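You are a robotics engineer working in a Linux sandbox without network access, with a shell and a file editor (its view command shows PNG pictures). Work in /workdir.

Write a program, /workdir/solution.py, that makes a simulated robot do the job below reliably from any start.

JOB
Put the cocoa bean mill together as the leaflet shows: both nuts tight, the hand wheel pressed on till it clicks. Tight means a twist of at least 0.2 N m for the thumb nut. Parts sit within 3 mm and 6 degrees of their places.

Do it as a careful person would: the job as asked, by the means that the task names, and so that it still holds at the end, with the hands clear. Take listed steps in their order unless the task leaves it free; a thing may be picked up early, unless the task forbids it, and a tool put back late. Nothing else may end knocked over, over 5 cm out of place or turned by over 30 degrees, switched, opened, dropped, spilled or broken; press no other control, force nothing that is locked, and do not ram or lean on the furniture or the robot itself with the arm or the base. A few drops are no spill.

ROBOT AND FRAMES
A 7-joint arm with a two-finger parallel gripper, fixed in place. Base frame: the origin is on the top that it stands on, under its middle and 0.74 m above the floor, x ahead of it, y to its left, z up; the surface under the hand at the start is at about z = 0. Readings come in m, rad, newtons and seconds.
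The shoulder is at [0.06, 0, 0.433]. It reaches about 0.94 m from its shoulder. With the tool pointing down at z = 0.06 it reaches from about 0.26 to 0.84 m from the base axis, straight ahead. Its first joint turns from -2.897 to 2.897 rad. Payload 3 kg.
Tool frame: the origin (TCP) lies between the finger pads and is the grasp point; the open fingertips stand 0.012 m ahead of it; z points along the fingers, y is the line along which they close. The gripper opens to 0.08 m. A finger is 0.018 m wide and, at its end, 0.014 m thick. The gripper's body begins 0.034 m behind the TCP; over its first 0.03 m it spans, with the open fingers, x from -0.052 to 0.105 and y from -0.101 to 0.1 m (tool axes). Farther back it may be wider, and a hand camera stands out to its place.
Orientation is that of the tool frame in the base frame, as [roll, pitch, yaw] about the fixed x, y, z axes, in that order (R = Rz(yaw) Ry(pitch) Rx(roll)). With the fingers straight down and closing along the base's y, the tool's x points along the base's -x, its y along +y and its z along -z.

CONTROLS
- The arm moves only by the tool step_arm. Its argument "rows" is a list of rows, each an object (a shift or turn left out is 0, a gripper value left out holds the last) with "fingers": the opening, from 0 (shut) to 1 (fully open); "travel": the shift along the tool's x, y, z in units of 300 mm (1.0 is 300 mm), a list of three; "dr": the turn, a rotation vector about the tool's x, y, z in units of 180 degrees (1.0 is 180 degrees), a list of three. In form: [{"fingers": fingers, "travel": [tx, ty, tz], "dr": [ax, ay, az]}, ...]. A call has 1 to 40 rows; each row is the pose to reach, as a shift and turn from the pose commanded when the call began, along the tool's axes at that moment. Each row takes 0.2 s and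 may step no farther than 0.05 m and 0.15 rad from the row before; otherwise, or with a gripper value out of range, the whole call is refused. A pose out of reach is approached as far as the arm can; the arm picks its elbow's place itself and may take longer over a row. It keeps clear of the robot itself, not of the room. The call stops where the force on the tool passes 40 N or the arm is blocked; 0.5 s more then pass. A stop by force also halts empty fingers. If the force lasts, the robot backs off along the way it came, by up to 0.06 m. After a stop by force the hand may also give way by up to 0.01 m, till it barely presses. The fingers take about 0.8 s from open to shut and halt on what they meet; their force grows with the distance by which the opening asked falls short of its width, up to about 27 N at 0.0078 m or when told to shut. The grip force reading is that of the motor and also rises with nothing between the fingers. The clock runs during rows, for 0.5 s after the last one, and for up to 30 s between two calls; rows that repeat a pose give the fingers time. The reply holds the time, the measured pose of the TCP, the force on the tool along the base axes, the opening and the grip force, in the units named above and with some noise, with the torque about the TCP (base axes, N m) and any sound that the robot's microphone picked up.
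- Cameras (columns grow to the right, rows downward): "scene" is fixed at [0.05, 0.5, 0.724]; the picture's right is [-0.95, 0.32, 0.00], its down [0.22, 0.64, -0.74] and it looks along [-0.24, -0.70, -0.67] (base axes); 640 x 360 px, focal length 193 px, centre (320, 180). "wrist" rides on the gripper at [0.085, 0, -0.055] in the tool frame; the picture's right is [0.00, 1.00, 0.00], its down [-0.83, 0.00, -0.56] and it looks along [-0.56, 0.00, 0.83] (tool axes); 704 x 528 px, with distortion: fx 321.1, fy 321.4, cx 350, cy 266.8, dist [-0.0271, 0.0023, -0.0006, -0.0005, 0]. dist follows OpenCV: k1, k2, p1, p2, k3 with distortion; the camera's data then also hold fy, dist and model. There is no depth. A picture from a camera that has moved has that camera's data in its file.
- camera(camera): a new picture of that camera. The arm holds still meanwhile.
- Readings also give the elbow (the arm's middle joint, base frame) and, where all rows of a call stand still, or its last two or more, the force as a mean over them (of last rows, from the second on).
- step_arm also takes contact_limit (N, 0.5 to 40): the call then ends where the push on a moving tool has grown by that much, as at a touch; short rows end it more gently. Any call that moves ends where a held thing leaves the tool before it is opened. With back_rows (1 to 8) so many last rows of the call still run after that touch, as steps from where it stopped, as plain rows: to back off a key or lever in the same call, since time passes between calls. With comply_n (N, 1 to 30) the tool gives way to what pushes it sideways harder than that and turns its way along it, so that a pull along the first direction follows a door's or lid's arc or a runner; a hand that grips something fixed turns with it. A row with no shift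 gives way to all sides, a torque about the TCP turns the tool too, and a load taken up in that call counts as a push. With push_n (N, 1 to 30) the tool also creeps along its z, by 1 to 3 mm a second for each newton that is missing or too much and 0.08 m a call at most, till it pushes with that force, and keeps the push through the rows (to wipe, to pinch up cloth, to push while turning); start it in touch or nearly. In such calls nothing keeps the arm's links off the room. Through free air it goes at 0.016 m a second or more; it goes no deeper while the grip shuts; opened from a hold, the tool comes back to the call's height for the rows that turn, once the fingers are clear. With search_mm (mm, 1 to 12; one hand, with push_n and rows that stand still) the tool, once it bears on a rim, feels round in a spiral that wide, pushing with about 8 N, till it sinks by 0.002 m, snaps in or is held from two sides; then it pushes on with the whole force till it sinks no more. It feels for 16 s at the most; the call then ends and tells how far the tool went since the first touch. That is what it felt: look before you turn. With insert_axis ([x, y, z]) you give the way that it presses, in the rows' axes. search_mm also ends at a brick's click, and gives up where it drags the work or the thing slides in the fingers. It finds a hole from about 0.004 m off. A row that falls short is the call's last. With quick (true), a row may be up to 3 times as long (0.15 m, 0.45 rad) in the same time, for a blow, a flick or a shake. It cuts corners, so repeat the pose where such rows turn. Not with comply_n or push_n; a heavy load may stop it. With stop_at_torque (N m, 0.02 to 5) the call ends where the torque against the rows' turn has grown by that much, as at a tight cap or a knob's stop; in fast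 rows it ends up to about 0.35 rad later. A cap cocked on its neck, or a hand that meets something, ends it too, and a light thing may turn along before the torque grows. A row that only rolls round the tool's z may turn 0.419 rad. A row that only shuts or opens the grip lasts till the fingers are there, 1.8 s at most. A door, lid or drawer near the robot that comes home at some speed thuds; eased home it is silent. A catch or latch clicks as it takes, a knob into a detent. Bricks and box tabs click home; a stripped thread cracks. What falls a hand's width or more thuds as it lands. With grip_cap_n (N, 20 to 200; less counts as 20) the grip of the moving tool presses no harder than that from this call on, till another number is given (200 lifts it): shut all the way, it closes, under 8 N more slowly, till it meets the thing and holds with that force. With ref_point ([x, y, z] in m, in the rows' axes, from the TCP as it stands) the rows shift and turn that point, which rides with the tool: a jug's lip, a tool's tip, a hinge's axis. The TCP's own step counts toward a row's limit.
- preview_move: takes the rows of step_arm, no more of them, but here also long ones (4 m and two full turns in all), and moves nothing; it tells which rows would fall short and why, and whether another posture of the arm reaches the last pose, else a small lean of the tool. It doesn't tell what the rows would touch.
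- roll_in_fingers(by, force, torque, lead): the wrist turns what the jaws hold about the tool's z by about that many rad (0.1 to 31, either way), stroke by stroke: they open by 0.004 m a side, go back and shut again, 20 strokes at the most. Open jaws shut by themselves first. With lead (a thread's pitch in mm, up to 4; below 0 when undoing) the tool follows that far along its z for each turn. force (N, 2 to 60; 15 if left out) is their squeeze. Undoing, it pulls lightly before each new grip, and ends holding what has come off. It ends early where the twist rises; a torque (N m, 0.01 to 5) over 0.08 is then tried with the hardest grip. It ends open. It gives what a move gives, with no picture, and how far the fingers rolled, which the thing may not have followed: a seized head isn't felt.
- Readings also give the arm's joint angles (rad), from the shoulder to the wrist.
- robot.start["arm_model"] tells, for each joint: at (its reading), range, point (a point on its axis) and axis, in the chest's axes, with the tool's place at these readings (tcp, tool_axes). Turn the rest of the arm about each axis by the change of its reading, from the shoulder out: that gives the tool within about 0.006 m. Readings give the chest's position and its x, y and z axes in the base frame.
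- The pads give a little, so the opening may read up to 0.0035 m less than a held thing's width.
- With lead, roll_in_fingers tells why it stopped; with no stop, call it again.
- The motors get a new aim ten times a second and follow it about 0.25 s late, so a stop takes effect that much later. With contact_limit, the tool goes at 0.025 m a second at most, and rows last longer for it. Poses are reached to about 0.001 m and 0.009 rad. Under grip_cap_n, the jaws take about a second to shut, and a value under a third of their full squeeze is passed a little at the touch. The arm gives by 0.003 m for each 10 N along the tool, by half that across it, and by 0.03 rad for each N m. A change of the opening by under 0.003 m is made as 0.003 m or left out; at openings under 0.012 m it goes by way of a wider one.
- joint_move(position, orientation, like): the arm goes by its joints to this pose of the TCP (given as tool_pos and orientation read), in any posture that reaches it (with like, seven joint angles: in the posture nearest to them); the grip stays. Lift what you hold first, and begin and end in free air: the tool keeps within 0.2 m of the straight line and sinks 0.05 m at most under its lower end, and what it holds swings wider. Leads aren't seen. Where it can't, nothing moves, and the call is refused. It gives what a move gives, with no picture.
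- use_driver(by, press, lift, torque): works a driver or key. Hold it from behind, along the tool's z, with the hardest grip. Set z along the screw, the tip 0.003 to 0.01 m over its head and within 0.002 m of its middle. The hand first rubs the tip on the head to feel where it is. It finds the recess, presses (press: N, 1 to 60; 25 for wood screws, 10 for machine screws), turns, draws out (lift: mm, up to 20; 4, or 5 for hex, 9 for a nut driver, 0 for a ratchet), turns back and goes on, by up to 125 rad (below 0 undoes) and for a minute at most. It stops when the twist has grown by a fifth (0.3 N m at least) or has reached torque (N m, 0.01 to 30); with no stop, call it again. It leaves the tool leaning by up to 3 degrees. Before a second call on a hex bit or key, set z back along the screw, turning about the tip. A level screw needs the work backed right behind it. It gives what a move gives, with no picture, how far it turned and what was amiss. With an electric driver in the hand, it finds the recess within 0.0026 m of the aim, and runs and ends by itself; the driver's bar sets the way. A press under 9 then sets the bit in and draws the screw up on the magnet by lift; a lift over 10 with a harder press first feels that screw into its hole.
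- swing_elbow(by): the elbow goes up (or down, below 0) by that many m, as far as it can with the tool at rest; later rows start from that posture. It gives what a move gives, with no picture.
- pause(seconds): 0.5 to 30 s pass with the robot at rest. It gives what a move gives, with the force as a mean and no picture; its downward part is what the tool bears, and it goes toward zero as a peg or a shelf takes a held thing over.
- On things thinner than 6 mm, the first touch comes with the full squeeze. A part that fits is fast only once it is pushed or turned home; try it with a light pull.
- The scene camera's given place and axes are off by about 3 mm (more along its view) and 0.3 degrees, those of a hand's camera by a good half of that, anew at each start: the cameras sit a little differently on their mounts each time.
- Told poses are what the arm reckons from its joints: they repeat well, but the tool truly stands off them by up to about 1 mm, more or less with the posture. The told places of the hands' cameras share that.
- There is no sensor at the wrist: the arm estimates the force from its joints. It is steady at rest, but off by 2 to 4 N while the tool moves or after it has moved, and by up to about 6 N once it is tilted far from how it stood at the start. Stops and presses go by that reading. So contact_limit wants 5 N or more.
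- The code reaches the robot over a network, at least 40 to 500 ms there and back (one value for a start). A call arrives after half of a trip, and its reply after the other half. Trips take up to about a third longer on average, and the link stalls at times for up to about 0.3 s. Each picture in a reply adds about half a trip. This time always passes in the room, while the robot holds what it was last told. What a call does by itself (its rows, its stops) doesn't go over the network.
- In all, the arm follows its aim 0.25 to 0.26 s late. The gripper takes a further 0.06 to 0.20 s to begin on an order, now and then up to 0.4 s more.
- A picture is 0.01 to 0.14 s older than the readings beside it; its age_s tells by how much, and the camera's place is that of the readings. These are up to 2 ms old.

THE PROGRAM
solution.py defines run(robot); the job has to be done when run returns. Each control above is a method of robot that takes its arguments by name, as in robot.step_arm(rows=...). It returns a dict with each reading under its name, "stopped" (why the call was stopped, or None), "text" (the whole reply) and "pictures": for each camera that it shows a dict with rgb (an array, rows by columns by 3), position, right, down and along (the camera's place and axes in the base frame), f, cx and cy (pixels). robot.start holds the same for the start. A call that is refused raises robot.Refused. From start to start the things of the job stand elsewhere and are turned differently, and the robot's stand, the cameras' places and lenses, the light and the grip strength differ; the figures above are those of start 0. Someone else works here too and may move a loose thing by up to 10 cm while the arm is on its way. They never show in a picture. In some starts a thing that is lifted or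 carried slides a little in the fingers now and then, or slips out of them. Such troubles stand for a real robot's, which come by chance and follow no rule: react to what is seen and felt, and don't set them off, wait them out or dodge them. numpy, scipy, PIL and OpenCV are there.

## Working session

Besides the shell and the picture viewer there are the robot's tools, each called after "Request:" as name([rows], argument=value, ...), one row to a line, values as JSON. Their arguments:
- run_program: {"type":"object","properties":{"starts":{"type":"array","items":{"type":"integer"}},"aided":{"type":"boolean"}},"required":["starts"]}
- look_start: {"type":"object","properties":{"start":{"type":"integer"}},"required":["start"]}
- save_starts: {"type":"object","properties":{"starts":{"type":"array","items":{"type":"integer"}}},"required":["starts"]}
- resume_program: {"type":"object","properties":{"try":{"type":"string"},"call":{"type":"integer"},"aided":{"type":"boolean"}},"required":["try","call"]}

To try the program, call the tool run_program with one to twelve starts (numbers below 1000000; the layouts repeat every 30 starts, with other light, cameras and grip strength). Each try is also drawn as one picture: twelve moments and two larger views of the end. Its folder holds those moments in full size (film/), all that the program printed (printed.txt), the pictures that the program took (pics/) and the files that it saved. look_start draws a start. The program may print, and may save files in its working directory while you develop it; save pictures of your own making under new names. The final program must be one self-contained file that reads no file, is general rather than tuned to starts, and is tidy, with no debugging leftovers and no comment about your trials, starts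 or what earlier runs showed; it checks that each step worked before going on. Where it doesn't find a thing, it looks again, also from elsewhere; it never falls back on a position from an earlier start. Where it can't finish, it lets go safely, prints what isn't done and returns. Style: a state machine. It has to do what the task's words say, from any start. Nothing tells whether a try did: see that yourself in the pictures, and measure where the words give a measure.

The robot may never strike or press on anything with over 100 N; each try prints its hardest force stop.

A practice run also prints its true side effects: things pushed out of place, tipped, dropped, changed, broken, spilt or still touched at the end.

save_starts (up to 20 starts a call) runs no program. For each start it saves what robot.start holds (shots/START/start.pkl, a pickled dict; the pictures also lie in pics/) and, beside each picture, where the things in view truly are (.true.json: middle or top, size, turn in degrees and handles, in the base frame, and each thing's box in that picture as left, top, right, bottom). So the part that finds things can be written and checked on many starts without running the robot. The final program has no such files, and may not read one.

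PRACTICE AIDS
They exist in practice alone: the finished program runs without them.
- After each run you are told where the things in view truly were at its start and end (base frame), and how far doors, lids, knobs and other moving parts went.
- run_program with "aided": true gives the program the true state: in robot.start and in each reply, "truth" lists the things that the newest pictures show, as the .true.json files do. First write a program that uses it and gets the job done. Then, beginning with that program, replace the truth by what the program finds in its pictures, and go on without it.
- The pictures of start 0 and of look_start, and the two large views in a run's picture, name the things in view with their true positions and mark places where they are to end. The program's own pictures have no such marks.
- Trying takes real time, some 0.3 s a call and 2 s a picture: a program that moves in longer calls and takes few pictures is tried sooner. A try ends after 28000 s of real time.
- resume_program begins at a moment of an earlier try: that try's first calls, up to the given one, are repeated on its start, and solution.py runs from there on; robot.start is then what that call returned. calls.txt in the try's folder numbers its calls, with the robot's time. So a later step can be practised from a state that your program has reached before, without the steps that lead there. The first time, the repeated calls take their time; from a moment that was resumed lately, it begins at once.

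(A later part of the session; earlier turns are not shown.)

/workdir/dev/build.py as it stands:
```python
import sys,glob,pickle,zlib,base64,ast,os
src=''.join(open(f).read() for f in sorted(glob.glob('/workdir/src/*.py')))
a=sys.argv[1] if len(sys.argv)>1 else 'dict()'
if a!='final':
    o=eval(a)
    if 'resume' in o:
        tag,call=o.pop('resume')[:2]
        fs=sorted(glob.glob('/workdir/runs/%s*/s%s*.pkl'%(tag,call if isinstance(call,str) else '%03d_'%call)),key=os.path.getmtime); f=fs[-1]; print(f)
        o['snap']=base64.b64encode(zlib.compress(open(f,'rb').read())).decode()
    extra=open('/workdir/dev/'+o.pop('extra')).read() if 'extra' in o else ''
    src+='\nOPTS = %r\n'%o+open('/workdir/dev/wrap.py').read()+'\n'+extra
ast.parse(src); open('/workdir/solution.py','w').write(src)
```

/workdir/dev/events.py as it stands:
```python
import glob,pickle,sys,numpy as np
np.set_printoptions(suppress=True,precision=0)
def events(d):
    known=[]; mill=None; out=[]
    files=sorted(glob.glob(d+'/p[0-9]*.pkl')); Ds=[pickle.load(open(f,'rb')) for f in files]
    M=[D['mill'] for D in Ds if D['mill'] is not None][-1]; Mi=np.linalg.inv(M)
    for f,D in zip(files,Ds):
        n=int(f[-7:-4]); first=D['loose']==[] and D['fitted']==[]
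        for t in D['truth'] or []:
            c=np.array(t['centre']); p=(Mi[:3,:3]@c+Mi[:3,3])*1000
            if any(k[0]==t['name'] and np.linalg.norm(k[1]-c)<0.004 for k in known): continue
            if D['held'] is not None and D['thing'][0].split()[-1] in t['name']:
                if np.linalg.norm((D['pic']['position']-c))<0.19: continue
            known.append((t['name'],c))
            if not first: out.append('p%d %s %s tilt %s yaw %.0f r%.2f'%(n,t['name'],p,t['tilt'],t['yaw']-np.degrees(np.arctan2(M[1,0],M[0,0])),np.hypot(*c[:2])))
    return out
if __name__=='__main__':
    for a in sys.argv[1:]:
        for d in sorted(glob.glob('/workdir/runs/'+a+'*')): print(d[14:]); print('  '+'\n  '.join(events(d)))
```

```bash
cd /workdir && python3 dev/events.py 020 | cut -c1-120
```

```text
020_start31
  p14 brass bearing block [-51.  -0.  71.] tilt 0 yaw -180 r0.50
  p18 brass bearing block [-340. -299.    9.] tilt 0 yaw -165 r0.47
  p23 brass bearing block [ 52.   1. 100.] tilt 0 yaw 0 r0.60
  p27 drive roller [-330. -299.   18.] tilt 90 yaw -75 r0.47
020_start33
  p12 brass bearing block [ 140. -299.    9.] tilt 0 yaw -0 r0.62
  p17 brass bearing block [-51.  -0.  71.] tilt 0 yaw -0 r0.51
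  p26 brass bearing block [ 52.   1. 100.] tilt 0 yaw -0 r0.60
  p30 brass bearing block [52.  1. 71.] tilt 0 yaw 2 r0.60
  p32 drive roller [  9. -17.  75.] tilt 90 yaw 90 r0.55
  p38 idle roller [ 0. 20. 75.] tilt 90 yaw -90 r0.56
  p51 clamp bar [50.  1. 86.] tilt 0 yaw 180 r0.59
  p57 hand wheel [ 77. -17.  75.] tilt 90 yaw -90 r0.61
  p58 class nib bowl [570. 321.  35.] tilt 0 yaw -0 r1.20
  p63 bean hopper [ 0.  1. 98.] tilt 0 yaw -0 r0.55
  p67 nib pan [-419.  152.   15.] tilt 0 yaw 180 r0.42
020_start36
  p14 brass bearing block [-51.   0.  71.] tilt 0 yaw 180 r0.51
  p20 brass bearing block [52.  0. 71.] tilt 0 yaw 0 r0.60
  p26 drive roller [  9. -19.  75.] tilt 90 yaw 90 r0.55
  p32 idle roller [-0. 19. 75.] tilt 90 yaw -90 r0.56
  p35 clamp bar [-218.   32.    6.] tilt 0 yaw 35 r0.40
  p43 clamp bar [-500.  140.    6.] tilt 0 yaw 0 r0.41
  p48 clamp bar [51.  0. 86.] tilt 0 yaw 0 r0.59
  p54 hand wheel [ 77. -18.  75.] tilt 90 yaw -90 r0.61
  p60 bean hopper [-0.  0. 98.] tilt 0 yaw 0 r0.55
  p66 nib pan [ -0. -10.  21.] tilt 0 yaw 0 r0.54
020_start38
  p10 brass bearing block [-228.   84.    9.] tilt 0 yaw -75 r0.41
  p19 brass bearing block [-50.   0.  71.] tilt 0 yaw -0 r0.46
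  p25 brass bearing block [51.  0. 71.] tilt 0 yaw -179 r0.55
  p31 drive roller [  9. -18.  75.] tilt 90 yaw 90 r0.51
  p43 clamp bar [-51.   0.  86.] tilt 0 yaw 180 r0.46
  p49 clamp bar [51.  0. 86.] tilt 0 yaw -0 r0.55
  p55 hand wheel [ 76. -20.  75.] tilt 90 yaw -91 r0.56
  p56 class nib bowl [570. 320.  35.] tilt 0 yaw -0 r1.16
  p59 bean hopper [ 124. -101.   54.] tilt 180 yaw 19 r0.58
  p69 nib pan [ 188. -227.   15.] tilt 0 yaw 60 r0.62
  p74 bean hopper [125. -88.  54.] tilt 170 yaw 22 r0.58
  p74 nib pan [  1. -10.  21.] tilt 0 yaw -0 r0.50
020_start39
  p14 brass bearing block [-51.   0.  71.] tilt 0 yaw 180 r0.52
  p18 brass bearing block [-180. -140.    9.] tilt 0 yaw -15 r0.60
  p23 brass bearing block [50.  0. 71.] tilt 0 yaw -0 r0.43
  p29 drive roller [  9. -19.  75.] tilt 90 yaw 270 r0.46
  p35 idle roller [ 0. 18. 75.] tilt 90 yaw 270 r0.48
  p37 clamp bar [-220.   79.    6.] tilt 0 yaw 79 r0.71
  p46 clamp bar [-51.  -0.  86.] tilt 0 yaw -0 r0.52
  p50 clamp bar [-180. -301.    6.] tilt 0 yaw 105 r0.61
  p55 clamp bar [52.  0. 86.] tilt 0 yaw 180 r0.43
  p61 hand wheel [ 77. -20.  75.] tilt 90 yaw 90 r0.40
  p62 class nib bowl [571. 318.  35.] tilt 0 yaw -0 r0.56
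  p67 bean hopper [-1.  0. 98.] tilt 0 yaw -0 r0.47
  p71 nib pan [-155. -304.   15.] tilt 0 yaw 285 r0.58
  p73 nib pan [-228. -297.   15.] tilt 0 yaw -20 r0.65
020_start44
  p12 brass bearing block [-180. -300.    9.] tilt 0 yaw 180 r0.65
  p23 brass bearing block [-50.   0.  71.] tilt 0 yaw 180 r0.59
020_start46
  p14 brass bearing block [-50.  -0.  71.] tilt 0 yaw -180 r0.55
  p18 brass bearing block [-141. -300.    9.] tilt 0 yaw 30 r0.39
  p23 brass bearing block [52. -0. 71.] tilt 0 yaw 180 r0.64
  p29 drive roller [  9. -18.  75.] tilt 90 yaw -90 r0.59
  p35 idle roller [ 2. 19. 75.] tilt 90 yaw -90 r0.60
  p41 clamp bar [-50.  -0.  86.] tilt 0 yaw 0 r0.55
  p47 clamp bar [51. -0. 86.] tilt 0 yaw -2 r0.64
  p48 class nib bowl [570. 321.  35.] tilt 0 yaw 0 r1.25
  p53 hand wheel [ 77. -19.  75.] tilt 90 yaw 90 r0.66
  p62 bean hopper [ 1. -0. 98.] tilt 0 yaw 180 r0.59
  p68 nib pan [  0. -10.  21.] tilt 0 yaw 0 r0.59
020_start47
  p14 brass bearing block [-50.   1.  71.] tilt 0 yaw 180 r0.51
  p18 brass bearing block [-124. -110.    8.] tilt 90 yaw -19 r0.41
  p29 drive roller [  9. -17.  71.] tilt 94 yaw -110 r0.56
  p35 idle roller [ 1. 19. 71.] tilt 94 yaw -110 r0.56
  p41 clamp bar [-50.   1.  86.] tilt 2 yaw 180 r0.51
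  p46 clamp bar [-109.  201.    8.] tilt 90 yaw -167 r0.56
  p56 hand wheel [163. -67.  15.] tilt 180 yaw 147 r0.70
  p57 class nib bowl [569. 322.  35.] tilt 0 yaw 0 r1.20
  p61 bean hopper [-0.  1. 98.] tilt 0 yaw 0 r0.56
020_start50
  p14 brass bearing block [-51.  -1.  71.] tilt 0 yaw 0 r0.59
  p20 brass bearing block [51. -0. 71.] tilt 0 yaw 180 r0.50
  p26 drive roller [ 10. -19.  75.] tilt 90 yaw 270 r0.52
  p32 idle roller [ 0. 18. 75.] tilt 90 yaw 270 r0.55
  p38 clamp bar [-51.   0.  86.] tilt 0 yaw 0 r0.59
  p42 clamp bar [-138. -299.    6.] tilt 0 yaw 196 r0.61
  p47 clamp bar [52.  1. 86.] tilt 0 yaw 180 r0.50
  p51 hand wheel [ -90. -368.   15.] tilt 180 yaw 189 r0.57
  p57 class nib bowl [569. 322.  35.] tilt 0 yaw 0 r0.60
  p62 bean hopper [ 0. -0. 98.] tilt 0 yaw 180 r0.54
  p66 nib pan [333. 131.  15.] tilt 0 yaw -45 r0.42
  p71 nib pan [  1. -11.  21.] tilt 0 yaw 0 r0.54
020_start51
  p13 brass bearing block [-481.  141.    9.] tilt 0 yaw -0 r0.41
  p18 brass bearing block [-51.   1.  71.] tilt 0 yaw -0 r0.51
```

```bash
cd /workdir && ls && wc -l src/*.py && cat build.sh && cat dev/wrap.py
```

```text
build.sh
dev
old
pics
runs
shots
solution.py
src
start0
tmp
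    99 src/a_base.py
   153 src/b_shape.py
   197 src/c_view.py
    64 src/d_parts.py
   154 src/e_find.py
    97 src/f_kin.py
    45 src/g_body.py
   291 src/h_arm.py
   241 src/i_kinds.py
   146 src/j_room.py
   185 src/k_plan.py
   482 src/m_job.py
  2154 total
#!/bin/bash
cd /workdir && python3 dev/build.py "$@"


# ======================= development wrapper =======================
import pickle, time, traceback, io, base64, zlib
np.set_printoptions(suppress=True, precision=1, linewidth=200)
DEV = dict(n=0, calls=0, job=None, pic=None, truth=None, clock=0, inner=0, t0=time.time())
OPTS = globals().get('OPTS', {})
ALL_KINDS = [v for v in list(globals().values()) if isinstance(v, Kind)]
def rel(T):
    job = DEV['job']; M = job.room.mill if job.room.mill is not None else np.eye(4)
    P = inverse(M) @ T
    return '%s' % (P[:3, 3] * 1000)
def plain(o, memo):
    """job state as plain data"""
    if isinstance(o, Kind): return ('K', o.name)
    if isinstance(o, (View, Spy)): return ('V', None)
    if isinstance(o, np.ndarray): return ('A', o.tolist())
    if isinstance(o, np.generic): return ('V', o.item())
    if isinstance(o, (list, tuple)): return ('L', [plain(x, memo) for x in o])
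    if isinstance(o, dict): return ('D', {k: plain(x, memo) for k, x in o.items()})
    if hasattr(o, '__dict__'):
        if id(o) in memo: return ('R', id(o))
        memo[id(o)] = 1
        return ('O', id(o), type(o).__name__, {k: plain(v, memo) for k, v in o.__dict__.items()})
    return ('V', o)
def unplain(d, memo):
    t = d[0]
    if t == 'K': return [k for k in ALL_KINDS if k.name == d[1]][0]
    if t == 'V': return d[1]
    if t == 'A': return np.array(d[1])
    if t == 'L': return [unplain(x, memo) for x in d[1]]
    if t == 'D': return {k: unplain(x, memo) for k, x in d[1].items()}
    if t == 'R': return memo[d[1]]
    o = memo[d[1]] = object.__new__(globals()[d[2]])
    for k, v in d[3].items(): o.__dict__[k] = unplain(v, memo)
    return o
class Spy:
    def __init__(s, robot): s.r = robot; s.Refused = robot.Refused; s.start = robot.start
    def __getattr__(s, k):
        f = getattr(s.r, k)
        def g(**kw):
            DEV['calls'] += 1
            if time.time() - DEV['t0'] > OPTS.get('limit', 1900) or DEV['calls'] > 1100: raise KeyboardInterrupt('dev limit')
            try: r = f(**kw)
            except s.Refused as e:
                DEV['calls'] -= 1; print('   REFUSED', k, str(e)[:200]); raise
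            if k == 'camera':
                DEV['n'] += 1; DEV['pic'] = dict(r['pictures']['wrist']); DEV['truth'] = r.get('truth')
                job = DEV['job']
                D = dict(DEV['pic']); D['jpg'] = cv2.imencode('.png', D.pop('rgb'))[1].tobytes()
                pickle.dump(dict(pic=D, truth=DEV['truth'], width=job.arm.width, mount=job.arm.mount, camera=job.arm.camera, mill=job.room.mill, held=job.held, q=job.arm.q, site=job.site,
                                 loose=[(t.kind.name, t.pose) for t in job.room.loose], fitted=[(t.kind.name, t.pose) for t in job.room.fitted], leaflet=job.room.leaflet,
                                 thing=None if job.thing is None else (job.thing.kind.name, job.thing.pose)), open('p%03d.pkl' % DEV['n'], 'wb'))
            elif 'tool_pos' in r:
                DEV['clock'] = r['clock']
                T = transform(r['tool_pos'])
                extra = {a: (np.round(b, 3).tolist()) for a, b in kw.items() if a not in ('rows', 'position', 'orientation', 'like', 'seconds')}
                txt = ' | '.join(l for l in r['text'].split('\n') if not l.startswith(('clock', 'tool_pos', 'orientation', 'wrist_force', 'moment', 'grip_', 'joint angles', 'elbow', 'chest', 'mean force', 'joints allow', 'stops so far')) and l.strip())
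                DEV['stops'] = ([l for l in r['text'].split('\n') if l.startswith('stops so far')] or [''])[0]; txt = txt.replace('the force on the tool changed by as much as was asked', 'TOUCH').split('; the commanded')[0] + (' ' + DEV['stops'] if 'passed its limit' in txt else '')
                if OPTS.get('verbose') or extra or txt:
                    print('   #%d %s %s -> %s F%s w%.1f %s' % (DEV['calls'], k, extra or '', rel(T), np.array(r['wrist_force']), r['grip_width'] * 1000, txt[:600]))
                if OPTS.get('keys') and k != 'step_arm' and k != 'joint_move' and k != 'pause': print({a: b for a, b in r.items() if a not in ('text', 'pictures', 'truth')})
            return r
        return g
def logged(f, seek):
    def g(shape, pose, *a, **kw):
        DEV['inner'] += 1
        try: fit = f(shape, pose, *a, **kw)
        finally: DEV['inner'] -= 1
        who = traceback.extract_stack(limit=2)[0].name
        if not DEV['inner'] and who not in ('upright', 'on_rest', 'identify', '<listcomp>') and DEV['job'] is not None:
            name = [k.name for k in ALL_KINDS if k.shape is shape][0]
            pickle.dump((DEV['n'], name, fit.pose, who), open('fits.pkl', 'ab'))
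            d = inverse(DEV['job'].arm.pose) if who == 'see_held' else inverse(DEV['job'].room.mill)
            a_, b_ = d @ pose, d @ fit.pose
            print('   p%03d %s %.2f n%d at %s moved %s rot %s' % (DEV['n'], who, fit.score, fit.samples, b_[:3, 3] * 1000, (b_[:3, 3] - a_[:3, 3]) * 1000, np.degrees(rotvec_of(b_ @ inverse(a_)))))
        return fit
    return g
fit_shape, search_shape = logged(fit_shape, 0), logged(search_shape, 1)
def run(robot):
    if OPTS.get('snap'):
        snap = pickle.loads(zlib.decompress(base64.b64decode(OPTS['snap'])))
        job = DEV['job'] = unplain(snap['job'], {}); job.arm.robot = Spy(robot); DEV['calls'] = snap['calls']; DEV['n'] = snap['n']
        fresh = leaflet_steps()
        for k, v in OPTS.get('defaults', {}).items(): job.__dict__.setdefault(k, v)
        job.steps[:] = [[f for f in fresh if f.name == s.name][0] for s in job.steps]
        state = getattr(job, OPTS.get('state') or snap['state'])
    else:
        job = DEV['job'] = Job(Spy(robot)); state = job.find_mill
    t0 = DEV['t0'] = time.time()
    import sys
    out, log = sys.stdout, open('log.txt', 'w')
    notes = []
    sys.stdout = log
    try:
        while state is not None:
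            line = '[%s] %s t=%.0f #%d real %.0f %s' % (state.__name__, job.steps[0].name if job.steps else '', DEV['clock'], DEV['calls'], time.time() - t0, job.trouble)
            print(line, flush=True)
            if job.trouble: notes.append(line)
            pickle.dump(dict(job=plain(job, {}), calls=DEV['calls'], n=DEV['n'], state=state.__name__), open('s%03d_%s.pkl' % (DEV['calls'], state.__name__), 'wb'))
            job.trouble = job.trouble if state.__name__ == 'give_up' else ''
            if time.time() - t0 > OPTS.get('limit', 1900): break
            if OPTS.get('until') and job.steps and OPTS['until'] in (job.steps[0].name, state.__name__): break
            was = state.__name__
            state = job.advance(state)
            if was in ('insert', 'press_on') and job.held is not None: print('   depth left %.1f' % (job.depth_left() / MM))
            if was == 'choose' and state is not None and state.__name__ == 'approach':
                p = job.plan; print('   plan %s at %s tilt %.0f w%.0f o%.0f lean %.0f cost %.1f -> %s %s lean %.0f cost %.1f' % (p.thing.kind.name, rel(p.thing.pose), np.degrees(p.thing.kind.tilt(p.thing.pose[2, :3])), p.width / MM, p.opening / MM, np.degrees(leaning(p.take.work)), p.take.cost, 'mill' if p.to_mill else 'PARK', rel(p.put.work), np.degrees(leaning(p.put.work)), p.put.cost))
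            if was == 'inspect' and state.__name__ == 'choose':
                t = job.room.loose[-1]; print('   found %s at %s up %s' % (t.kind.name, rel(transform(t.middle)), np.round(t.pose[2, :3], 2).tolist())); pickle.dump((DEV['n'], t.kind.name, t.pose, 'inspect'), open('fits.pkl', 'ab'))
            if was == 'search': print('   leads', [rel(transform(p)) for p in job.hunt.leads])
            if was == 'survey': print('   loose', [(t.kind.name, rel(t.pose)) for t in job.room.loose])
    except (Exception, KeyboardInterrupt):
        notes.append(traceback.format_exc()[-1200:]); print(traceback.format_exc())
    finally:
        sys.stdout = out; log.close()
    print('\n'.join(notes[-12:] + [line]))
```

```bash
cd /workdir && cat src/k_plan.py
```

```text
# --------------------------------------------------------------------------
# Choosing how to take a part and where to bring it
# --------------------------------------------------------------------------

PARKING_SLACK = 0.004
LEANING_TOOLS = np.array([pointing_down(lean) for lean in LEANS])


def releases(kind, helds, width):
    """For each way of holding a part and each of LEANS: the tool's height for setting it down, and the cost.

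    A part that does not end upright costs most; it also costs to let it topple or fall the last bit.
    """
    parts = LEANING_TOOLS @ helds[:, None]
    ups = parts[..., 2, :3]
    part_depth = -np.min(ups @ kind.tips.T, -1) - parts[..., 2, 3]
    hand_depth = TABLE_GAP - gripper(width + 2 * PARKING_SLACK).lowest(LEANING_TOOLS)
    drop, ends = np.maximum(0, hand_depth - part_depth), kind.settled(ups)
    tilt, fall = kind.tilt(ends), np.arccos(np.clip(np.sum(ends * ups, -1), -1, 1))
    lie = maximum_filter1d(np.where(tilt < 0.1, 0, 4 + 2 * tilt), 5, mode='nearest')
    return part_depth + drop, np.where(drop < 0.015, lie + 150 * drop + fall + 0.6 * np.abs(LEANS), np.inf)


class Plan:
    """A thing to move: the Reach for taking it, how the fingers then hold it, and the Reach for putting it down."""

    def __init__(self, thing, grasps, take):
        self.thing, self.take, self.put, self.to_mill, self.setbacks = thing, take, None, False, 0
        self.held, self.width, self.opening = grasps.helds[take.index], grasps.width, grasps.opening


class Chooser:
    """Weighs the grasps of a part by how well the arm gets to them, on the table and at the mill."""

    HOVER = 0.03
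    NO_TABLE = -1.0
    ASIDES = (0.0, 0.011, 0.022)

    def __init__(self, arm, room):
        self.arm, self.room = arm, room
        self.spoilt = []

    def misgivings(self, works):
        """What it costs to try working poses that are like ones that have failed."""
        return sum(3.0 * (np.linalg.norm((works - pose)[:, :3] * (0.02, 0.02, 0.02, 1), axis=(1, 2)) < 0.008)
                   for pose in self.spoilt)

    def taking(self, thing, groups, without=()):
        """The best Plan for taking a thing by any of the groups of grasps, from above or along the fingers; or None."""
        without, boxes, best = [thing, *without], thing.kind.shape.boxes, None
        obstacles, around = self.room.obstacles(without), self.room.obstacles(without, self.NO_TABLE)
        least = min(around.clearance(boxes, thing.pose[None])[0] - MM, 2 * MM)
        for grasps in groups:
            planner = Planner(self.arm, gripper(grasps.opening), obstacles)
            load = Load(boxes, np.broadcast_to(thing.pose, grasps.works.shape), around, least)
            for leads, extra in ((Z_AXIS, 0.0), (-grasps.works[:, :3, 2], 1.0)):
                costs = grasps.costs + extra + self.misgivings(grasps.works)
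                costs[costs > (np.inf if best is None else best.take.cost - 0.5)] = np.inf
                take = planner.reach(grasps.works, costs, self.HOVER * leads, load, 1.5 * MM)
                if take is not None and (best is None or take.cost < best.take.cost):
                    best = Plan(thing, grasps, take)
        return best

    def fitting(self, step, thing, hold, without=()):
        """The best Reach for fitting a part in a hold, or None."""
        room, without = self.room, [thing, *without]
        way = room.mill[:3, :3] @ step.way
        parts = shift(*(step.short * way)) @ room.mill @ step.aim @ step.kind.twins
        works = parts @ hold.tool
        costs = np.where(leaning(works) < 1.65, 0.6 * leaning(works), np.inf) + self.misgivings(works)
        load = Load(step.kind.shape.boxes, parts, room.obstacles(without, self.NO_TABLE, False), MM)
        planner = Planner(self.arm, gripper(hold.width + 2 * RELEASE_SLACK), room.obstacles(without))
        return planner.reach(works, costs, (step.entry - step.short + 0.012) * way, load, 0.3 * MM)

    def pushing(self, step, thing):
        """The best Reach for pushing a part home by its near end with an edge of the shut fingers, or None."""
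        end = self.room.mill @ step.seat @ shift(0, step.kind.shape.low[1], 0.013)
        works, costs = [], []
        for tilt, quarter in itertools.product(np.radians(np.arange(15, 76, 5)), range(4)):
            tool = turn(X_AXIS, tilt) @ turn(Z_AXIS, quarter * np.pi / 2) @ pointing_down(0)
            tips = apply(tool, oblong(9, 13, 12) * MM)
            works.append(end @ shift(*-tips[np.argsort(tips[:, 1])[2:]].mean(0)) @ tool)
            costs.append(abs(tilt - 0.4) + (quarter % 2 == 0))
        works, obstacles = np.array(works), self.room.obstacles([thing])
        lead = (step.short + 0.02) * self.room.mill[:3, :3] @ step.way
        load = Load(Boxes.around(fingers(0)), works, obstacles, MM)
        return Planner(self.arm, gripper(0), obstacles).reach(works, np.array(costs), lead, load, 0.3 * MM)

    def free_spots(self, thing, count=5):
        """Places on bare table, at an easy reach and well away from all else, each with its cost."""
        spots, around = self.room.bare, self.room.obstacles([thing], self.NO_TABLE)
        room = Boxes.joined([around, LANES.moved(self.room.mill)]).distances(spots + 0.06 * Z_AXIS).min(1)
        cost = (25 * np.maximum(0, 0.14 - room) + 30 * (np.linalg.norm(spots, axis=1) - 0.52) ** 2
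                + 2 * np.linalg.norm(spots - thing.middle, axis=1))
        cost[around.distances(spots).min(1) < thing.kind.shape.radius + 0.015] = np.inf
        for _ in range(count):
            if np.isfinite(cost).any():
                spot = spots[cost.argmin()]
                yield spot, cost.min()
                cost[np.linalg.norm(spots - spot, axis=1) < 0.07] = np.inf

    def parking(self, thing, held, width, holds=()):
        """The best Reach for setting a held part down, or None. If it ends upright, one of the holds gets at it."""
        kind, works, costs = thing.kind, [], []
        (heights,), (prices,) = releases(kind, held[None], width)
        for (spot, cost), yaw, i in itertools.product(self.free_spots(thing), np.arange(16) * np.pi / 8,
                                                      np.flatnonzero(prices < prices.min() + 2)):
            tool = flat_pose(0, 0, yaw, heights[i]) @ LEANING_TOOLS[i]
            works.append(shift(*(spot - apply(tool @ held, kind.shape.centre))[:2]) @ tool)
            costs.append(cost + 2 * prices[i])
        works, costs = np.reshape(works, (-1, 4, 4)), np.array(costs)
        planner = Planner(self.arm, gripper(min(WIDEST, width + 2 * PARKING_SLACK)), self.room.obstacles([thing]))
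        load = Load(kind.shape.boxes, works @ held, self.room.obstacles([thing], self.NO_TABLE), 0.005)
        for _ in range(10):
            put = planner.reach(works, costs, self.HOVER * Z_AXIS, load, MM)
            if put is None:
                return None
            after = Thing(kind, kind.at_rest(put.work @ held))
            if (not holds or kind.tilt(after.pose[2, :3]) > 0.1
                    or any(self.taking(after, hold.grasps(kind, after.pose), [thing]) for hold in holds[:2])):
                return put
            costs[np.abs(works[:, :3, 1] - put.work[:3, 1]).max(1) < 0.01] = np.inf
        return None

    @staticmethod
    def pinches(thing, aside):
        """The groups of grasps for moving a thing, with the cost of setting it down again added."""
        for pinch, offset in itertools.product(thing.kind.pinches, {aside, -aside}):
            for grasps in pinch.grasps(thing.kind, thing.pose, offset):
                helds, index = np.unique(np.round(grasps.helds, 4) + 0.0, axis=0, return_inverse=True)
                grasps.costs = grasps.costs + 2 * releases(thing.kind, helds, grasps.width)[1].min(1)[index.ravel()]
                yield grasps

    def moving(self, thing, holds=()):
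        """The best Plan for bringing a thing to a better place on the table or nearer to upright, or None."""
        for aside in self.ASIDES:
            plan = self.taking(thing, self.pinches(thing, aside))
            if plan is not None:
                plan.put = self.parking(thing, plan.held, plan.width, holds)
                if plan.put is not None:
                    return plan
        return None

    def usable_holds(self, step, thing, without=()):
        """The holds in which a part can be brought to its seat."""
        return (hold for hold in step.kind.holds if self.fitting(step, thing, hold, without) is not None)

    def direct(self, step):
        """The best Plan for taking a step's part straight to its seat, or None."""
        best, best_cost = None, np.inf
        for hold, thing in itertools.product(step.kind.holds, self.room.of_kind(step.kind)):
            plan = self.taking(thing, hold.grasps(thing.kind, thing.pose)) if hold.cost + 0.5 < best_cost else None
            if plan is not None and plan.take.cost < best_cost:
                plan.put, plan.to_mill = self.fitting(step, thing, hold), True
                if plan.put is not None and plan.take.cost + plan.put.cost < best_cost:
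                    best, best_cost = plan, plan.take.cost + plan.put.cost
        return best

    def detour(self, step):
        """The best Plan for taking a step's part to a better place, or None."""
        holds = {thing: list(self.usable_holds(step, thing)) for thing in self.room.of_kind(step.kind)}
        plans = [self.moving(thing, holds[thing]) for thing in holds if holds[thing]]
        return min(filter(None, plans), key=lambda plan: plan.take.cost, default=None)

    def clearing(self, step):
        """A Plan for taking away a part that keeps the hand from a step's part or from its seat, or None."""
        for thing in self.room.of_kind(step.kind):
            groups = [grasps for aside in self.ASIDES for grasps in self.pinches(thing, aside)]

            def is_free(without):
                return (any(self.usable_holds(step, thing, without))
                        and any(self.taking(thing, [grasps], without) for grasps in groups))

            blocking = [t for t in self.room.loose if t is not thing and t.kind not in (RESTS, DRIVE, IDLE)]
            blocking.sort(key=lambda t: -t.kind.shape.radius)
            if is_free(blocking):
                for other in list(blocking):
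                    if is_free([t for t in blocking if t is not other]):
                        blocking.remove(other)
                plan = next(filter(None, map(self.moving, blocking)), None)
                if plan is not None:
                    return plan
        return None
```

```bash
cd /workdir && cat src/m_job.py
```

```text
# --------------------------------------------------------------------------
# The job, as a state machine: each state does its part and returns the next
# --------------------------------------------------------------------------

class Hunt:
    """The search for a part: points to look at from above, places where it may lie, and those ruled out."""

    def __init__(self, kind, clue, mill):
        grid = apply(mill, list(itertools.product((-0.4, -0.2, 0, 0.2, 0.4), (-0.25, -0.03, 0.17), [0])))
        self.kind, self.leads, self.ruled_out = kind, [], []
        self.vantages = [clue * (1, 1, 0)] + sorted(grid, key=lambda point: np.linalg.norm(point - clue))


class Job:
    MOST_TRIES, MOST_STATES = 14, 900
    SEATED = 0.0025
    SEEN = 0.35
    GAZE = turn(X_AXIS, 0.25)
    SWINGS = [np.eye(4)] + [turn((np.cos(side), np.sin(side), 0), tilt)
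                            for tilt in (0.25, 0.5, 0.75) for side in np.arange(12) * np.pi / 6]
    SURVEYS = (((-0.3, -0.04), (0, -0.04), (0.3, -0.04)), ((0.35, 0.12), (0.2, -0.22), (-0.2, -0.22), (-0.3, 0.12)))

    def __init__(self, robot):
        self.arm, self.room, self.steps = Arm(robot), Room(), leaflet_steps()
        self.chooser = Chooser(self.arm, self.room)
        self.first_view = self.arm.view_of(robot.start)
        self.plan = self.hunt = None
        self.reach = None      # the Reach along which the hand has come down
        self.held = None       # the part's pose in the tool's axes
        self.site = None       # the frame's pose as the arm reckons it in its present posture
        self.trouble = ''

    def run(self):
        state = self.find_mill
        for _ in range(self.MOST_STATES):
            state = self.advance(state)
            if state is None:
                return
        self.advance(self.failed('it takes too many moves', self.give_up))

    def advance(self, state):
        try:
            return state()
        except Slipped:
            return self.lost
        except self.arm.robot.Refused:
            return self.failed('a move was refused', self.back_off if self.held is None else self.set_aside)

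    def failed(self, trouble, state, tries=0):
        """Notes what went wrong, counts it as that many more tries at the present step, and goes on with `state`."""
        self.trouble = trouble
        self.step.tries += tries
        return state

    @property
    def step(self):
        return self.steps[0]

    @property
    def thing(self):
        return None if self.plan is None else self.plan.thing

    # ---- moving ----

    def planner(self, level=SAFE_LEVEL - 0.025):
        """For ways above a level; unless told otherwise, that is above all that may stand on the table."""
        load = None if self.held is None else self.thing.kind.shape.boxes.moved(self.held)
        obstacles = self.room.obstacles([] if self.held is None else [self.thing], level)
        return Planner(self.arm, gripper(self.arm.width, load), obstacles)

    def draw_back(self):
        """Goes back from a working pose to where the Reach is ready."""
        if self.reach is not None:
            lead = unit(self.reach.ready[:3, 3] - self.reach.work[:3, 3])
            left = (self.reach.ready[:3, 3] - self.arm.pose[:3, 3]) @ lead
            if left > MM:
                self.arm.glide(shift(*(left * lead)) @ self.arm.pose, speed=0.05)

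    def retreat(self):
        """Goes back the way it came, or else straight up, till the hand and its load are above all on the table."""
        arm = self.arm
        if self.reach is not None:
            self.draw_back()
            arm.glide(transform(self.reach.above[:3, 3], arm.pose[:3, :3]), speed=0.12)
            self.reach = None
        missing = SAFE_LEVEL - self.planner().body.lowest(arm.pose[None])[0]
        if missing > 0.01:
            arm.creep(shift(z=missing) @ arm.pose)

    def let_go(self, slack):
        self.thing.pose, self.held = self.arm.pose @ self.held, None
        self.arm.grip(self.plan.width + 2 * slack)

    # ---- looking ----

    def look_at(self, target, distance, side=None):
        """A picture of a point from above, or at a slant from a side (rad) with a free view; or None."""
        outs = np.array(self.SWINGS)[:, :3, 2]
        costs = 3 * np.arccos(outs[:, 2])
        if side is not None:
            costs = 3 * np.arccos(np.clip(outs @ unit((np.cos(side), np.sin(side), 1.6)), -1, 1))
            costs += 6 * self.room.hides(target, target + distance * outs)
        rolls = np.arange(12) * np.pi / 6
        goals = [shift(*target) @ swing @ flat_pose(0, 0, yaw_of(self.room.mill) + roll, distance) @ turn(X_AXIS, np.pi)
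                 @ inverse(self.arm.camera @ self.GAZE) for swing in self.SWINGS for roll in rolls]
        costs = (costs[:, None] + (1.5 if side is None else 0) * np.abs(np.sin(rolls))).ravel()
        return self.arm.steady_look() if self.planner().visit(goals, costs) else None

    def see_mill(self, view):
        """Measures the frame's place anew."""
        others = [(t.kind.shape, t.pose) for t in self.room.fitted + self.room.loose]
        fit = fit_shape(FRAME, self.site, [view], (0.001, 0.001, 0.0006, 0.002, 0.002, 0.003), (5, 3, 2, 1.5), others)
        if fit.score > 0.25:
            self.site = fit.pose

    def see_held(self, view):
        """Measures how the part sits in the fingers; tells whether it was made out."""
        tool, kind = self.arm.pose, self.thing.kind
        pitches = [0] if kind.axis is X_AXIS else span(-0.3, 0.3, 0.03)
        ranges = span(-0.011, 0.011, MM), [0], span(-0.006, 0.01, MM), [0], pitches, [0]
        fit = search_shape(kind.shape, tool @ self.held, view, ranges, (0.002, 0.0005, 0.002, 0.01, 0.012, 0.01),
                           self.room.mill_solids(), tool)
        if fit.score > self.SEEN:
            self.held = inverse(tool) @ kind.nearest_twin(fit.pose, tool @ self.held)
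        self.thing.pose = tool @ self.held
        return fit.score > self.SEEN

    def see_thing(self, view):
        """Brings the place of the thing to be taken up to date; tells whether, for all that shows, it is there."""
        thing = self.thing
        ranges = span(-0.004, 0.004, MM), span(-0.004, 0.004, MM), [0], [0], [0], span(-0.06, 0.06, 0.03)
        fit = search_shape(thing.kind.shape, thing.pose, view, ranges, (0.002, 0.002, 0, 0, 0, 0.03), self.room.solids(thing))
        if fit.score > self.SEEN and fit.samples > 30:
            pose = thing.kind.nearest_twin(fit.pose, thing.pose)
            self.reach.move(pose @ inverse(thing.pose))
            thing.pose = pose
        return fit.score > self.SEEN or fit.samples <= 30

    def see_on_mill(self, view):
        """How far out from its seat the part is, or None if it is not on its way in at all."""
        step, thing = self.step, self.thing
        self.see_mill(view)
        seat = step.kind.nearest_twin(self.site @ step.seat, thing.pose)
        ranges = [way * span(0, step.entry, MM) if way else [0] for way in step.way]
        ranges += [[0], [0], span(-0.3, 0.3, 0.05) if step.kind in (BLOCKS, BARS) else [0]]
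        spread = np.r_[0.0007 + 0.002 * np.abs(step.way), 0.02, 0.02, 0.03]
        fit = search_shape(step.kind.shape, seat, view, ranges, spread, self.room.mill_solids(),
                           transform(seat[:3, 3], self.site[:3, :3]))
        if fit.score < self.SEEN:
            return None
        thing.pose = fit.pose
        return (fit.pose[:3, 3] - seat[:3, 3]) @ self.way

    # ---- getting to know the table ----

    def find_mill(self):
        """Looks for the frame in the first picture and then all round, and makes sure of it from above."""
        home = shift(z=max(0.0, 0.36 - self.arm.pose[2, 3])) @ self.arm.pose
        for yaw in (None, 0.5, -0.5, 1.0, 0.0, 0.25, -0.25, 0.75, -0.75) if self.step.tries < self.MOST_TRIES else ():
            if yaw is None or self.planner().visit([home @ turn(Z_AXIS, yaw * np.pi)], np.zeros(1)):
                guesses = Finder([self.first_view if yaw is None else self.arm.look()]).upright(MILLS, [], least=0.58)
                if guesses:
                    self.room.mill = guesses[0]
                    view = self.look_at(guesses[0][:3, 3], 0.5)
                    found = [] if view is None else Finder([view]).upright(MILLS, [])
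                    if found:
                        self.room.mill, self.first_view = found[0], view
                        return self.find_leaflet
        return self.failed('the frame was not found', self.give_up)

    def find_leaflet(self):
        """The leaflet stands behind the mill, and so tells its front."""
        room = self.room
        for y in (None, 0.15, -0.15):
            view = self.first_view if y is None else self.look_at(apply(room.mill, (0, y, 0)), 0.55)
            room.leaflet = None if view is None else Finder([view]).leaflet(room.mill)
            if room.leaflet is not None:
                if apply(inverse(room.mill), room.leaflet[:3, 3])[1] < 0:
                    room.mill = room.mill @ turn(Z_AXIS, np.pi)
                return self.calibrate
        return self.failed('the leaflet was not found', self.find_mill, 5)

    def calibrate(self):
        """Learns the camera's place on the hand, and the frame's on the table, from pictures all round the frame."""
        arm, room, views = self.arm, self.room, [self.first_view]
        for yaw in np.radians([45, 135, 225, 315]):
            goals = [room.mill @ turn(Z_AXIS, yaw + aside) @ shift(out, 0, height) @ turn(X_AXIS, np.pi)
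                     for aside in (0, -0.4, 0.4) for out, height in ((0.06, 0.16), (0.02, 0.16), (0.04, 0.21))]
            if self.planner().visit(goals, 0.3 * np.arange(len(goals))):
                views.append(arm.steady_look())
        fit = fit_shape(FRAME, room.mill, views, (0.01, 0.01, 0, 0, 0, 0.05), (14, 10, 7, 5, 3, 2, 2, 1.5, 1.5),
                        mount=arm.mount)
        if len(views) < 3 or fit.score < self.SEEN:
            room.leaflet = None
            return self.failed('the frame could not be measured', self.find_mill, 5)
        room.mill, arm.mount = fit.pose, fit.mount
        return self.survey

    def lacking(self, kind):
        """How many things of a kind are still to be found."""
        return (1 if kind is RESTS else sum(step.kind is kind for step in self.steps)) - len(self.room.of_kind(kind))

    def survey(self):
        """Finds what stands on the table, in pictures from high above."""
        room, kinds = self.room, (RESTS, DRIVE, IDLE, HOPPERS, PANS, WHEELS, BLOCKS, BARS, NUTS)
        for spots in self.SURVEYS:
            if any(map(self.lacking, kinds)):
                finder = Finder(self.look_at(apply(room.mill, (x, y, 0)), 0.48) for x, y in spots)
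                room.bare = np.vstack([room.bare, finder.bare_table(room.mill)])
                for kind in filter(self.lacking, kinds):
                    rests = room.of_kind(RESTS) if kind in (DRIVE, IDLE) else []
                    poses = finder.on_rest(kind, rests[0].pose, room.solids()) if rests else []
                    poses = poses or finder.upright(kind, room.solids(), self.lacking(kind))
                    room.loose += [Thing(kind, pose) for pose in poses]
        return self.choose

    def mislay(self):
        """Forgets the place of the part in hand. A roller may be on its rest, wherever that is now."""
        room, thing = self.room, self.thing
        self.retreat()
        room.loose.remove(thing)
        self.hunt = Hunt(thing.kind, thing.middle, room.mill)
        if thing.kind in (DRIVE, IDLE):
            room.loose = [t for t in room.loose if t.kind not in (RESTS, DRIVE, IDLE)]
            return self.survey
        return self.search

    def search(self):
        """Looks from one place after another till something shows that may be the part."""
        hunt = self.hunt
        while hunt.vantages and not hunt.leads:
            leads = Finder([self.look_at(hunt.vantages.pop(0), 0.4)]).leads(hunt.kind, self.room.solids())
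            hunt.leads = [a for a in leads if all(np.linalg.norm(a - b) > 0.025 for b in hunt.ruled_out)][:2]
        return self.inspect if hunt.leads else self.failed('a %s was not found' % hunt.kind.name, self.choose, 5)

    def inspect(self):
        """Looks closely from three sides at what may be the part, to tell whether it is and how it lies."""
        hunt = self.hunt
        point = hunt.leads.pop(0)
        first = np.arctan2(point[1], point[0])
        finder = Finder(self.look_at(point, 0.24, first + side) for side in np.radians([-120, 0, 120]))
        pose = finder.identify(hunt.kind, point, self.room.solids())
        if pose is None:
            hunt.ruled_out.append(point)
            return self.search
        self.room.loose.append(Thing(hunt.kind, pose))
        return self.choose

    # ---- taking a part ----

    def choose(self):
        """Plans the next move: the part to its seat, else to a better place, else another out of its way."""
        if not self.steps:
            return self.finish
        step, chooser, self.site = self.step, self.chooser, None
        step.tries += 1
        if step.tries > self.MOST_TRIES:
            return self.give_up
        self.plan = chooser.direct(step) or chooser.detour(step) or chooser.clearing(step)
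        if self.plan is not None:
            return self.approach
        things = self.room.of_kind(step.kind)
        self.room.loose = [thing for thing in self.room.loose if thing not in things[:1]]
        self.hunt = Hunt(step.kind, things[0].middle if things else self.room.mill[:3, 3], self.room.mill)
        return self.failed('the hand cannot get at the part or its seat', self.search, 3) if things else self.search

    def approach(self):
        """Goes above the part and then close to it, looking each time where it is now."""
        arm, take = self.arm, self.plan.take
        arm.grip(self.plan.opening)
        if not self.planner().travel(take.above_posture):
            return self.failed('there is no way to the part', self.back_off)
        self.reach = take
        if not self.see_thing(arm.steady_look()):
            return self.failed('the part is not where it was', self.mislay)
        if not arm.creep(take.ready):
            return self.failed('the hand met something', self.back_off)
        if not self.see_thing(arm.steady_look()):
            return self.failed('the part is not where it was', self.mislay)
        return self.pick

    def back_off(self):
        """Gives up a grasp, and looks at the part afresh."""
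        if self.thing not in self.room.loose:
            self.retreat()
            return self.choose
        self.chooser.spoilt.append(self.plan.take.work)
        return self.mislay

    def pick(self):
        arm, plan, work = self.arm, self.plan, self.plan.take.work
        arm.creep(blend(work, plan.take.ready, 0.65), work, speed=arm.GENTLE, limit=8)
        if gap(arm.pose, work)[0] > 0.0025:
            return self.failed('the fingers met something', self.back_off)
        if not arm.take_hold(plan.width):
            arm.grip(plan.opening)
            return self.failed('the fingers missed the part', self.back_off)
        self.held = inverse(arm.pose) @ work @ plan.held
        self.held[1, 3] = plan.held[1, 3]
        return self.carry

    def carry(self):
        """Brings the part to where it is to be put: close over the table if there is such a way, else high up."""
        put = self.plan.put
        self.draw_back()
        planner = self.planner(level=0.0)
        goal = planner.raised(put.ready_posture, 0.025)
        if not any(planner.ways(goal)):
            self.retreat()
            planner, goal = self.planner(), put.above_posture
        self.reach = None
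        if planner.travel(goal):
            self.reach = put
            if self.arm.creep(put.ready):
                self.site = self.room.mill if self.plan.to_mill else None
                return self.line_up if self.plan.to_mill else self.set_down
        self.chooser.spoilt.append(put.work)
        return self.failed('the way is blocked', self.set_aside)

    def lost(self):
        """The part has left the fingers; at the mill, it may have fallen toward its seat."""
        self.let_go(RELEASE_SLACK)
        return self.failed('the part slipped from the fingers', self.mislay if self.site is None else self.check)

    def set_aside(self):
        """Finds a place for a part that can't go where it was meant to: a free one, else its old one, else here."""
        plan, self.site = self.plan, None
        self.retreat()
        if plan.put is plan.take:
            return self.set_down
        plan.put = (self.chooser.parking(plan.thing, self.held, plan.width) if plan.to_mill else None) or plan.take
        plan.to_mill = False
        return self.carry

    def set_down(self):
        """Lowers the part till it or the hand is at the table. Unless it then lies as it is held, it is looked at."""
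        arm, thing = self.arm, self.thing
        seen = self.see_held(arm.steady_look())
        goal = arm.pose if self.reach is None else self.reach.work
        room = min(apply(goal @ self.held, thing.kind.tips)[:, 2].min() + MM,
                   gripper(self.plan.width + 2 * PARKING_SLACK).lowest(goal[None])[0] - MM)
        arm.creep(shift(z=-room) @ goal, speed=arm.GENTLE, limit=6)
        self.let_go(PARKING_SLACK)
        self.retreat()
        drop, fall = gap(thing.pose, thing.kind.at_rest(thing.pose))
        thing.pose = thing.kind.at_rest(thing.pose)
        return self.choose if seen and drop < 0.008 and fall < 0.3 else self.mislay

    # ---- putting it on the mill ----

    @property
    def way(self):
        return self.site[:3, :3] @ self.step.way

    def aim(self, out):
        """The tool's pose that has the part that far out from its seat."""
        seat = self.step.kind.nearest_twin(self.site @ self.step.aim, self.arm.pose @ self.held)
        return shift(*(out * self.way)) @ seat @ inverse(self.held)

    def depth_left(self):
        return ((self.arm.pose @ self.held)[:3, 3] - (self.site @ self.step.seat)[:3, 3]) @ self.way

    def line_up(self):
        """Closes in on the mill in two stages, each with a picture that shows both the part and the frame."""
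        self.arm.heard = ''
        for out in (0.012, 0.003):
            self.arm.creep(self.aim(self.step.entry + out))
            view = self.arm.steady_look()
            if not self.see_held(view):
                return self.failed('the part is not made out in the fingers', self.set_aside)
            self.see_mill(view)
        return self.insert

    def insert(self):
        arm, step = self.arm, self.step
        arm.creep(self.aim(step.entry + MM), self.aim(step.short - 0.0015), speed=arm.GENTLE)
        if self.depth_left() > step.short + self.SEATED and step.way is Z_AXIS:
            arm.press(-self.way, 10, 3)
        if self.depth_left() > step.short + step.slack:
            return self.failed('the part does not go in', self.back_out)
        return getattr(self, step.securing)

    def back_out(self):
        self.draw_back()
        self.plan.setbacks += 1
        return self.line_up if self.plan.setbacks < 3 else self.set_aside

    def release(self):
        self.let_go(RELEASE_SLACK)
        return self.check

    def check(self):
        """Looks whether the part, now free of the fingers, sits in its place."""
        out = self.see_on_mill(self.arm.steady_look())
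        if out is None:
            return self.failed('the part is not on the mill', self.mislay)
        if out > self.SEATED or (self.step.kind is WHEELS and 'snap' not in self.arm.heard):
            return self.failed('the part does not sit right', self.grip_anew)
        return self.next_step

    def grip_anew(self):
        """Takes hold again of a part that is only part of the way in."""
        arm, plan = self.arm, self.plan
        pose = plan.thing.kind.nearest_twin(plan.thing.pose, arm.pose @ plan.held)
        arm.creep(pose @ inverse(plan.held), speed=arm.GENTLE, limit=8)
        self.held = plan.held
        if arm.take_hold(plan.width):
            return self.back_out
        self.let_go(RELEASE_SLACK)
        return self.failed('the fingers missed the part', self.mislay)

    def tighten(self):
        """Centres the hand on the stud and runs the nut down. One that binds too high is undone a little first."""
        arm, plan = self.arm, self.plan
        self.let_go(PARKING_SLACK)
        self.held = plan.held
        arm.creep(self.aim(self.step.short), speed=arm.GENTLE)
        if not arm.take_hold(plan.width):
            return self.lost
        for _ in range(9):
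            if arm.screw(31, THREAD_PITCH, NUT_TORQUE):
                out = self.see_on_mill(arm.steady_look())
                if out is not None and out < self.SEATED:
                    return self.next_step
                arm.screw(-12, THREAD_PITCH, 2 * NUT_TORQUE)
            if self.depth_left() < -MM:
                arm.creep(self.aim(0.003))
        self.let_go(PARKING_SLACK)
        return self.failed('the nut does not come tight', self.give_up)

    def press_on(self):
        if 'snap' not in self.arm.heard:
            self.arm.press(-self.way, 30, 3)
        return self.release if 'snap' in self.arm.heard else self.failed('the wheel does not click', self.back_out)

    def leave_halfway(self):
        self.let_go(RELEASE_SLACK)
        self.retreat()
        return self.push_home

    def push_home(self):
        """The hand has no room to take the pan all the way in, so the shut fingers push it."""
        arm = self.arm
        arm.grip(0.0)
        for limit in (8, 12, 16):
            push = self.chooser.pushing(self.step, self.thing)
            if push is not None and self.planner().travel(push.above_posture):
                self.reach = push
                if arm.creep(push.ready):
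                    arm.creep(push.work, speed=arm.GENTLE, limit=limit)
                left = gap(arm.pose, push.work)[0]
                self.draw_back()
                if left < self.SEATED and self.see_on_mill(arm.steady_look()) is not None:
                    return self.next_step
                self.retreat()
        return self.failed('the pan does not go home', self.give_up)

    def next_step(self):
        step, thing, self.held = self.steps.pop(0), self.thing, None
        thing.pose = step.kind.nearest_twin(self.room.mill @ step.seat, thing.pose)
        self.room.loose.remove(thing)
        self.room.fitted.append(thing)
        self.chooser.spoilt.clear()
        self.retreat()
        return self.choose

    # ---- the end ----

    def finish(self):
        print('The mill is put together.')

    def give_up(self):
        print('Not done: %s (%s).' % (', '.join(step.name for step in self.steps), self.trouble))
        if self.held is not None:
            self.set_down()
        self.retreat()


def run(robot):
    Job(robot).run()
```

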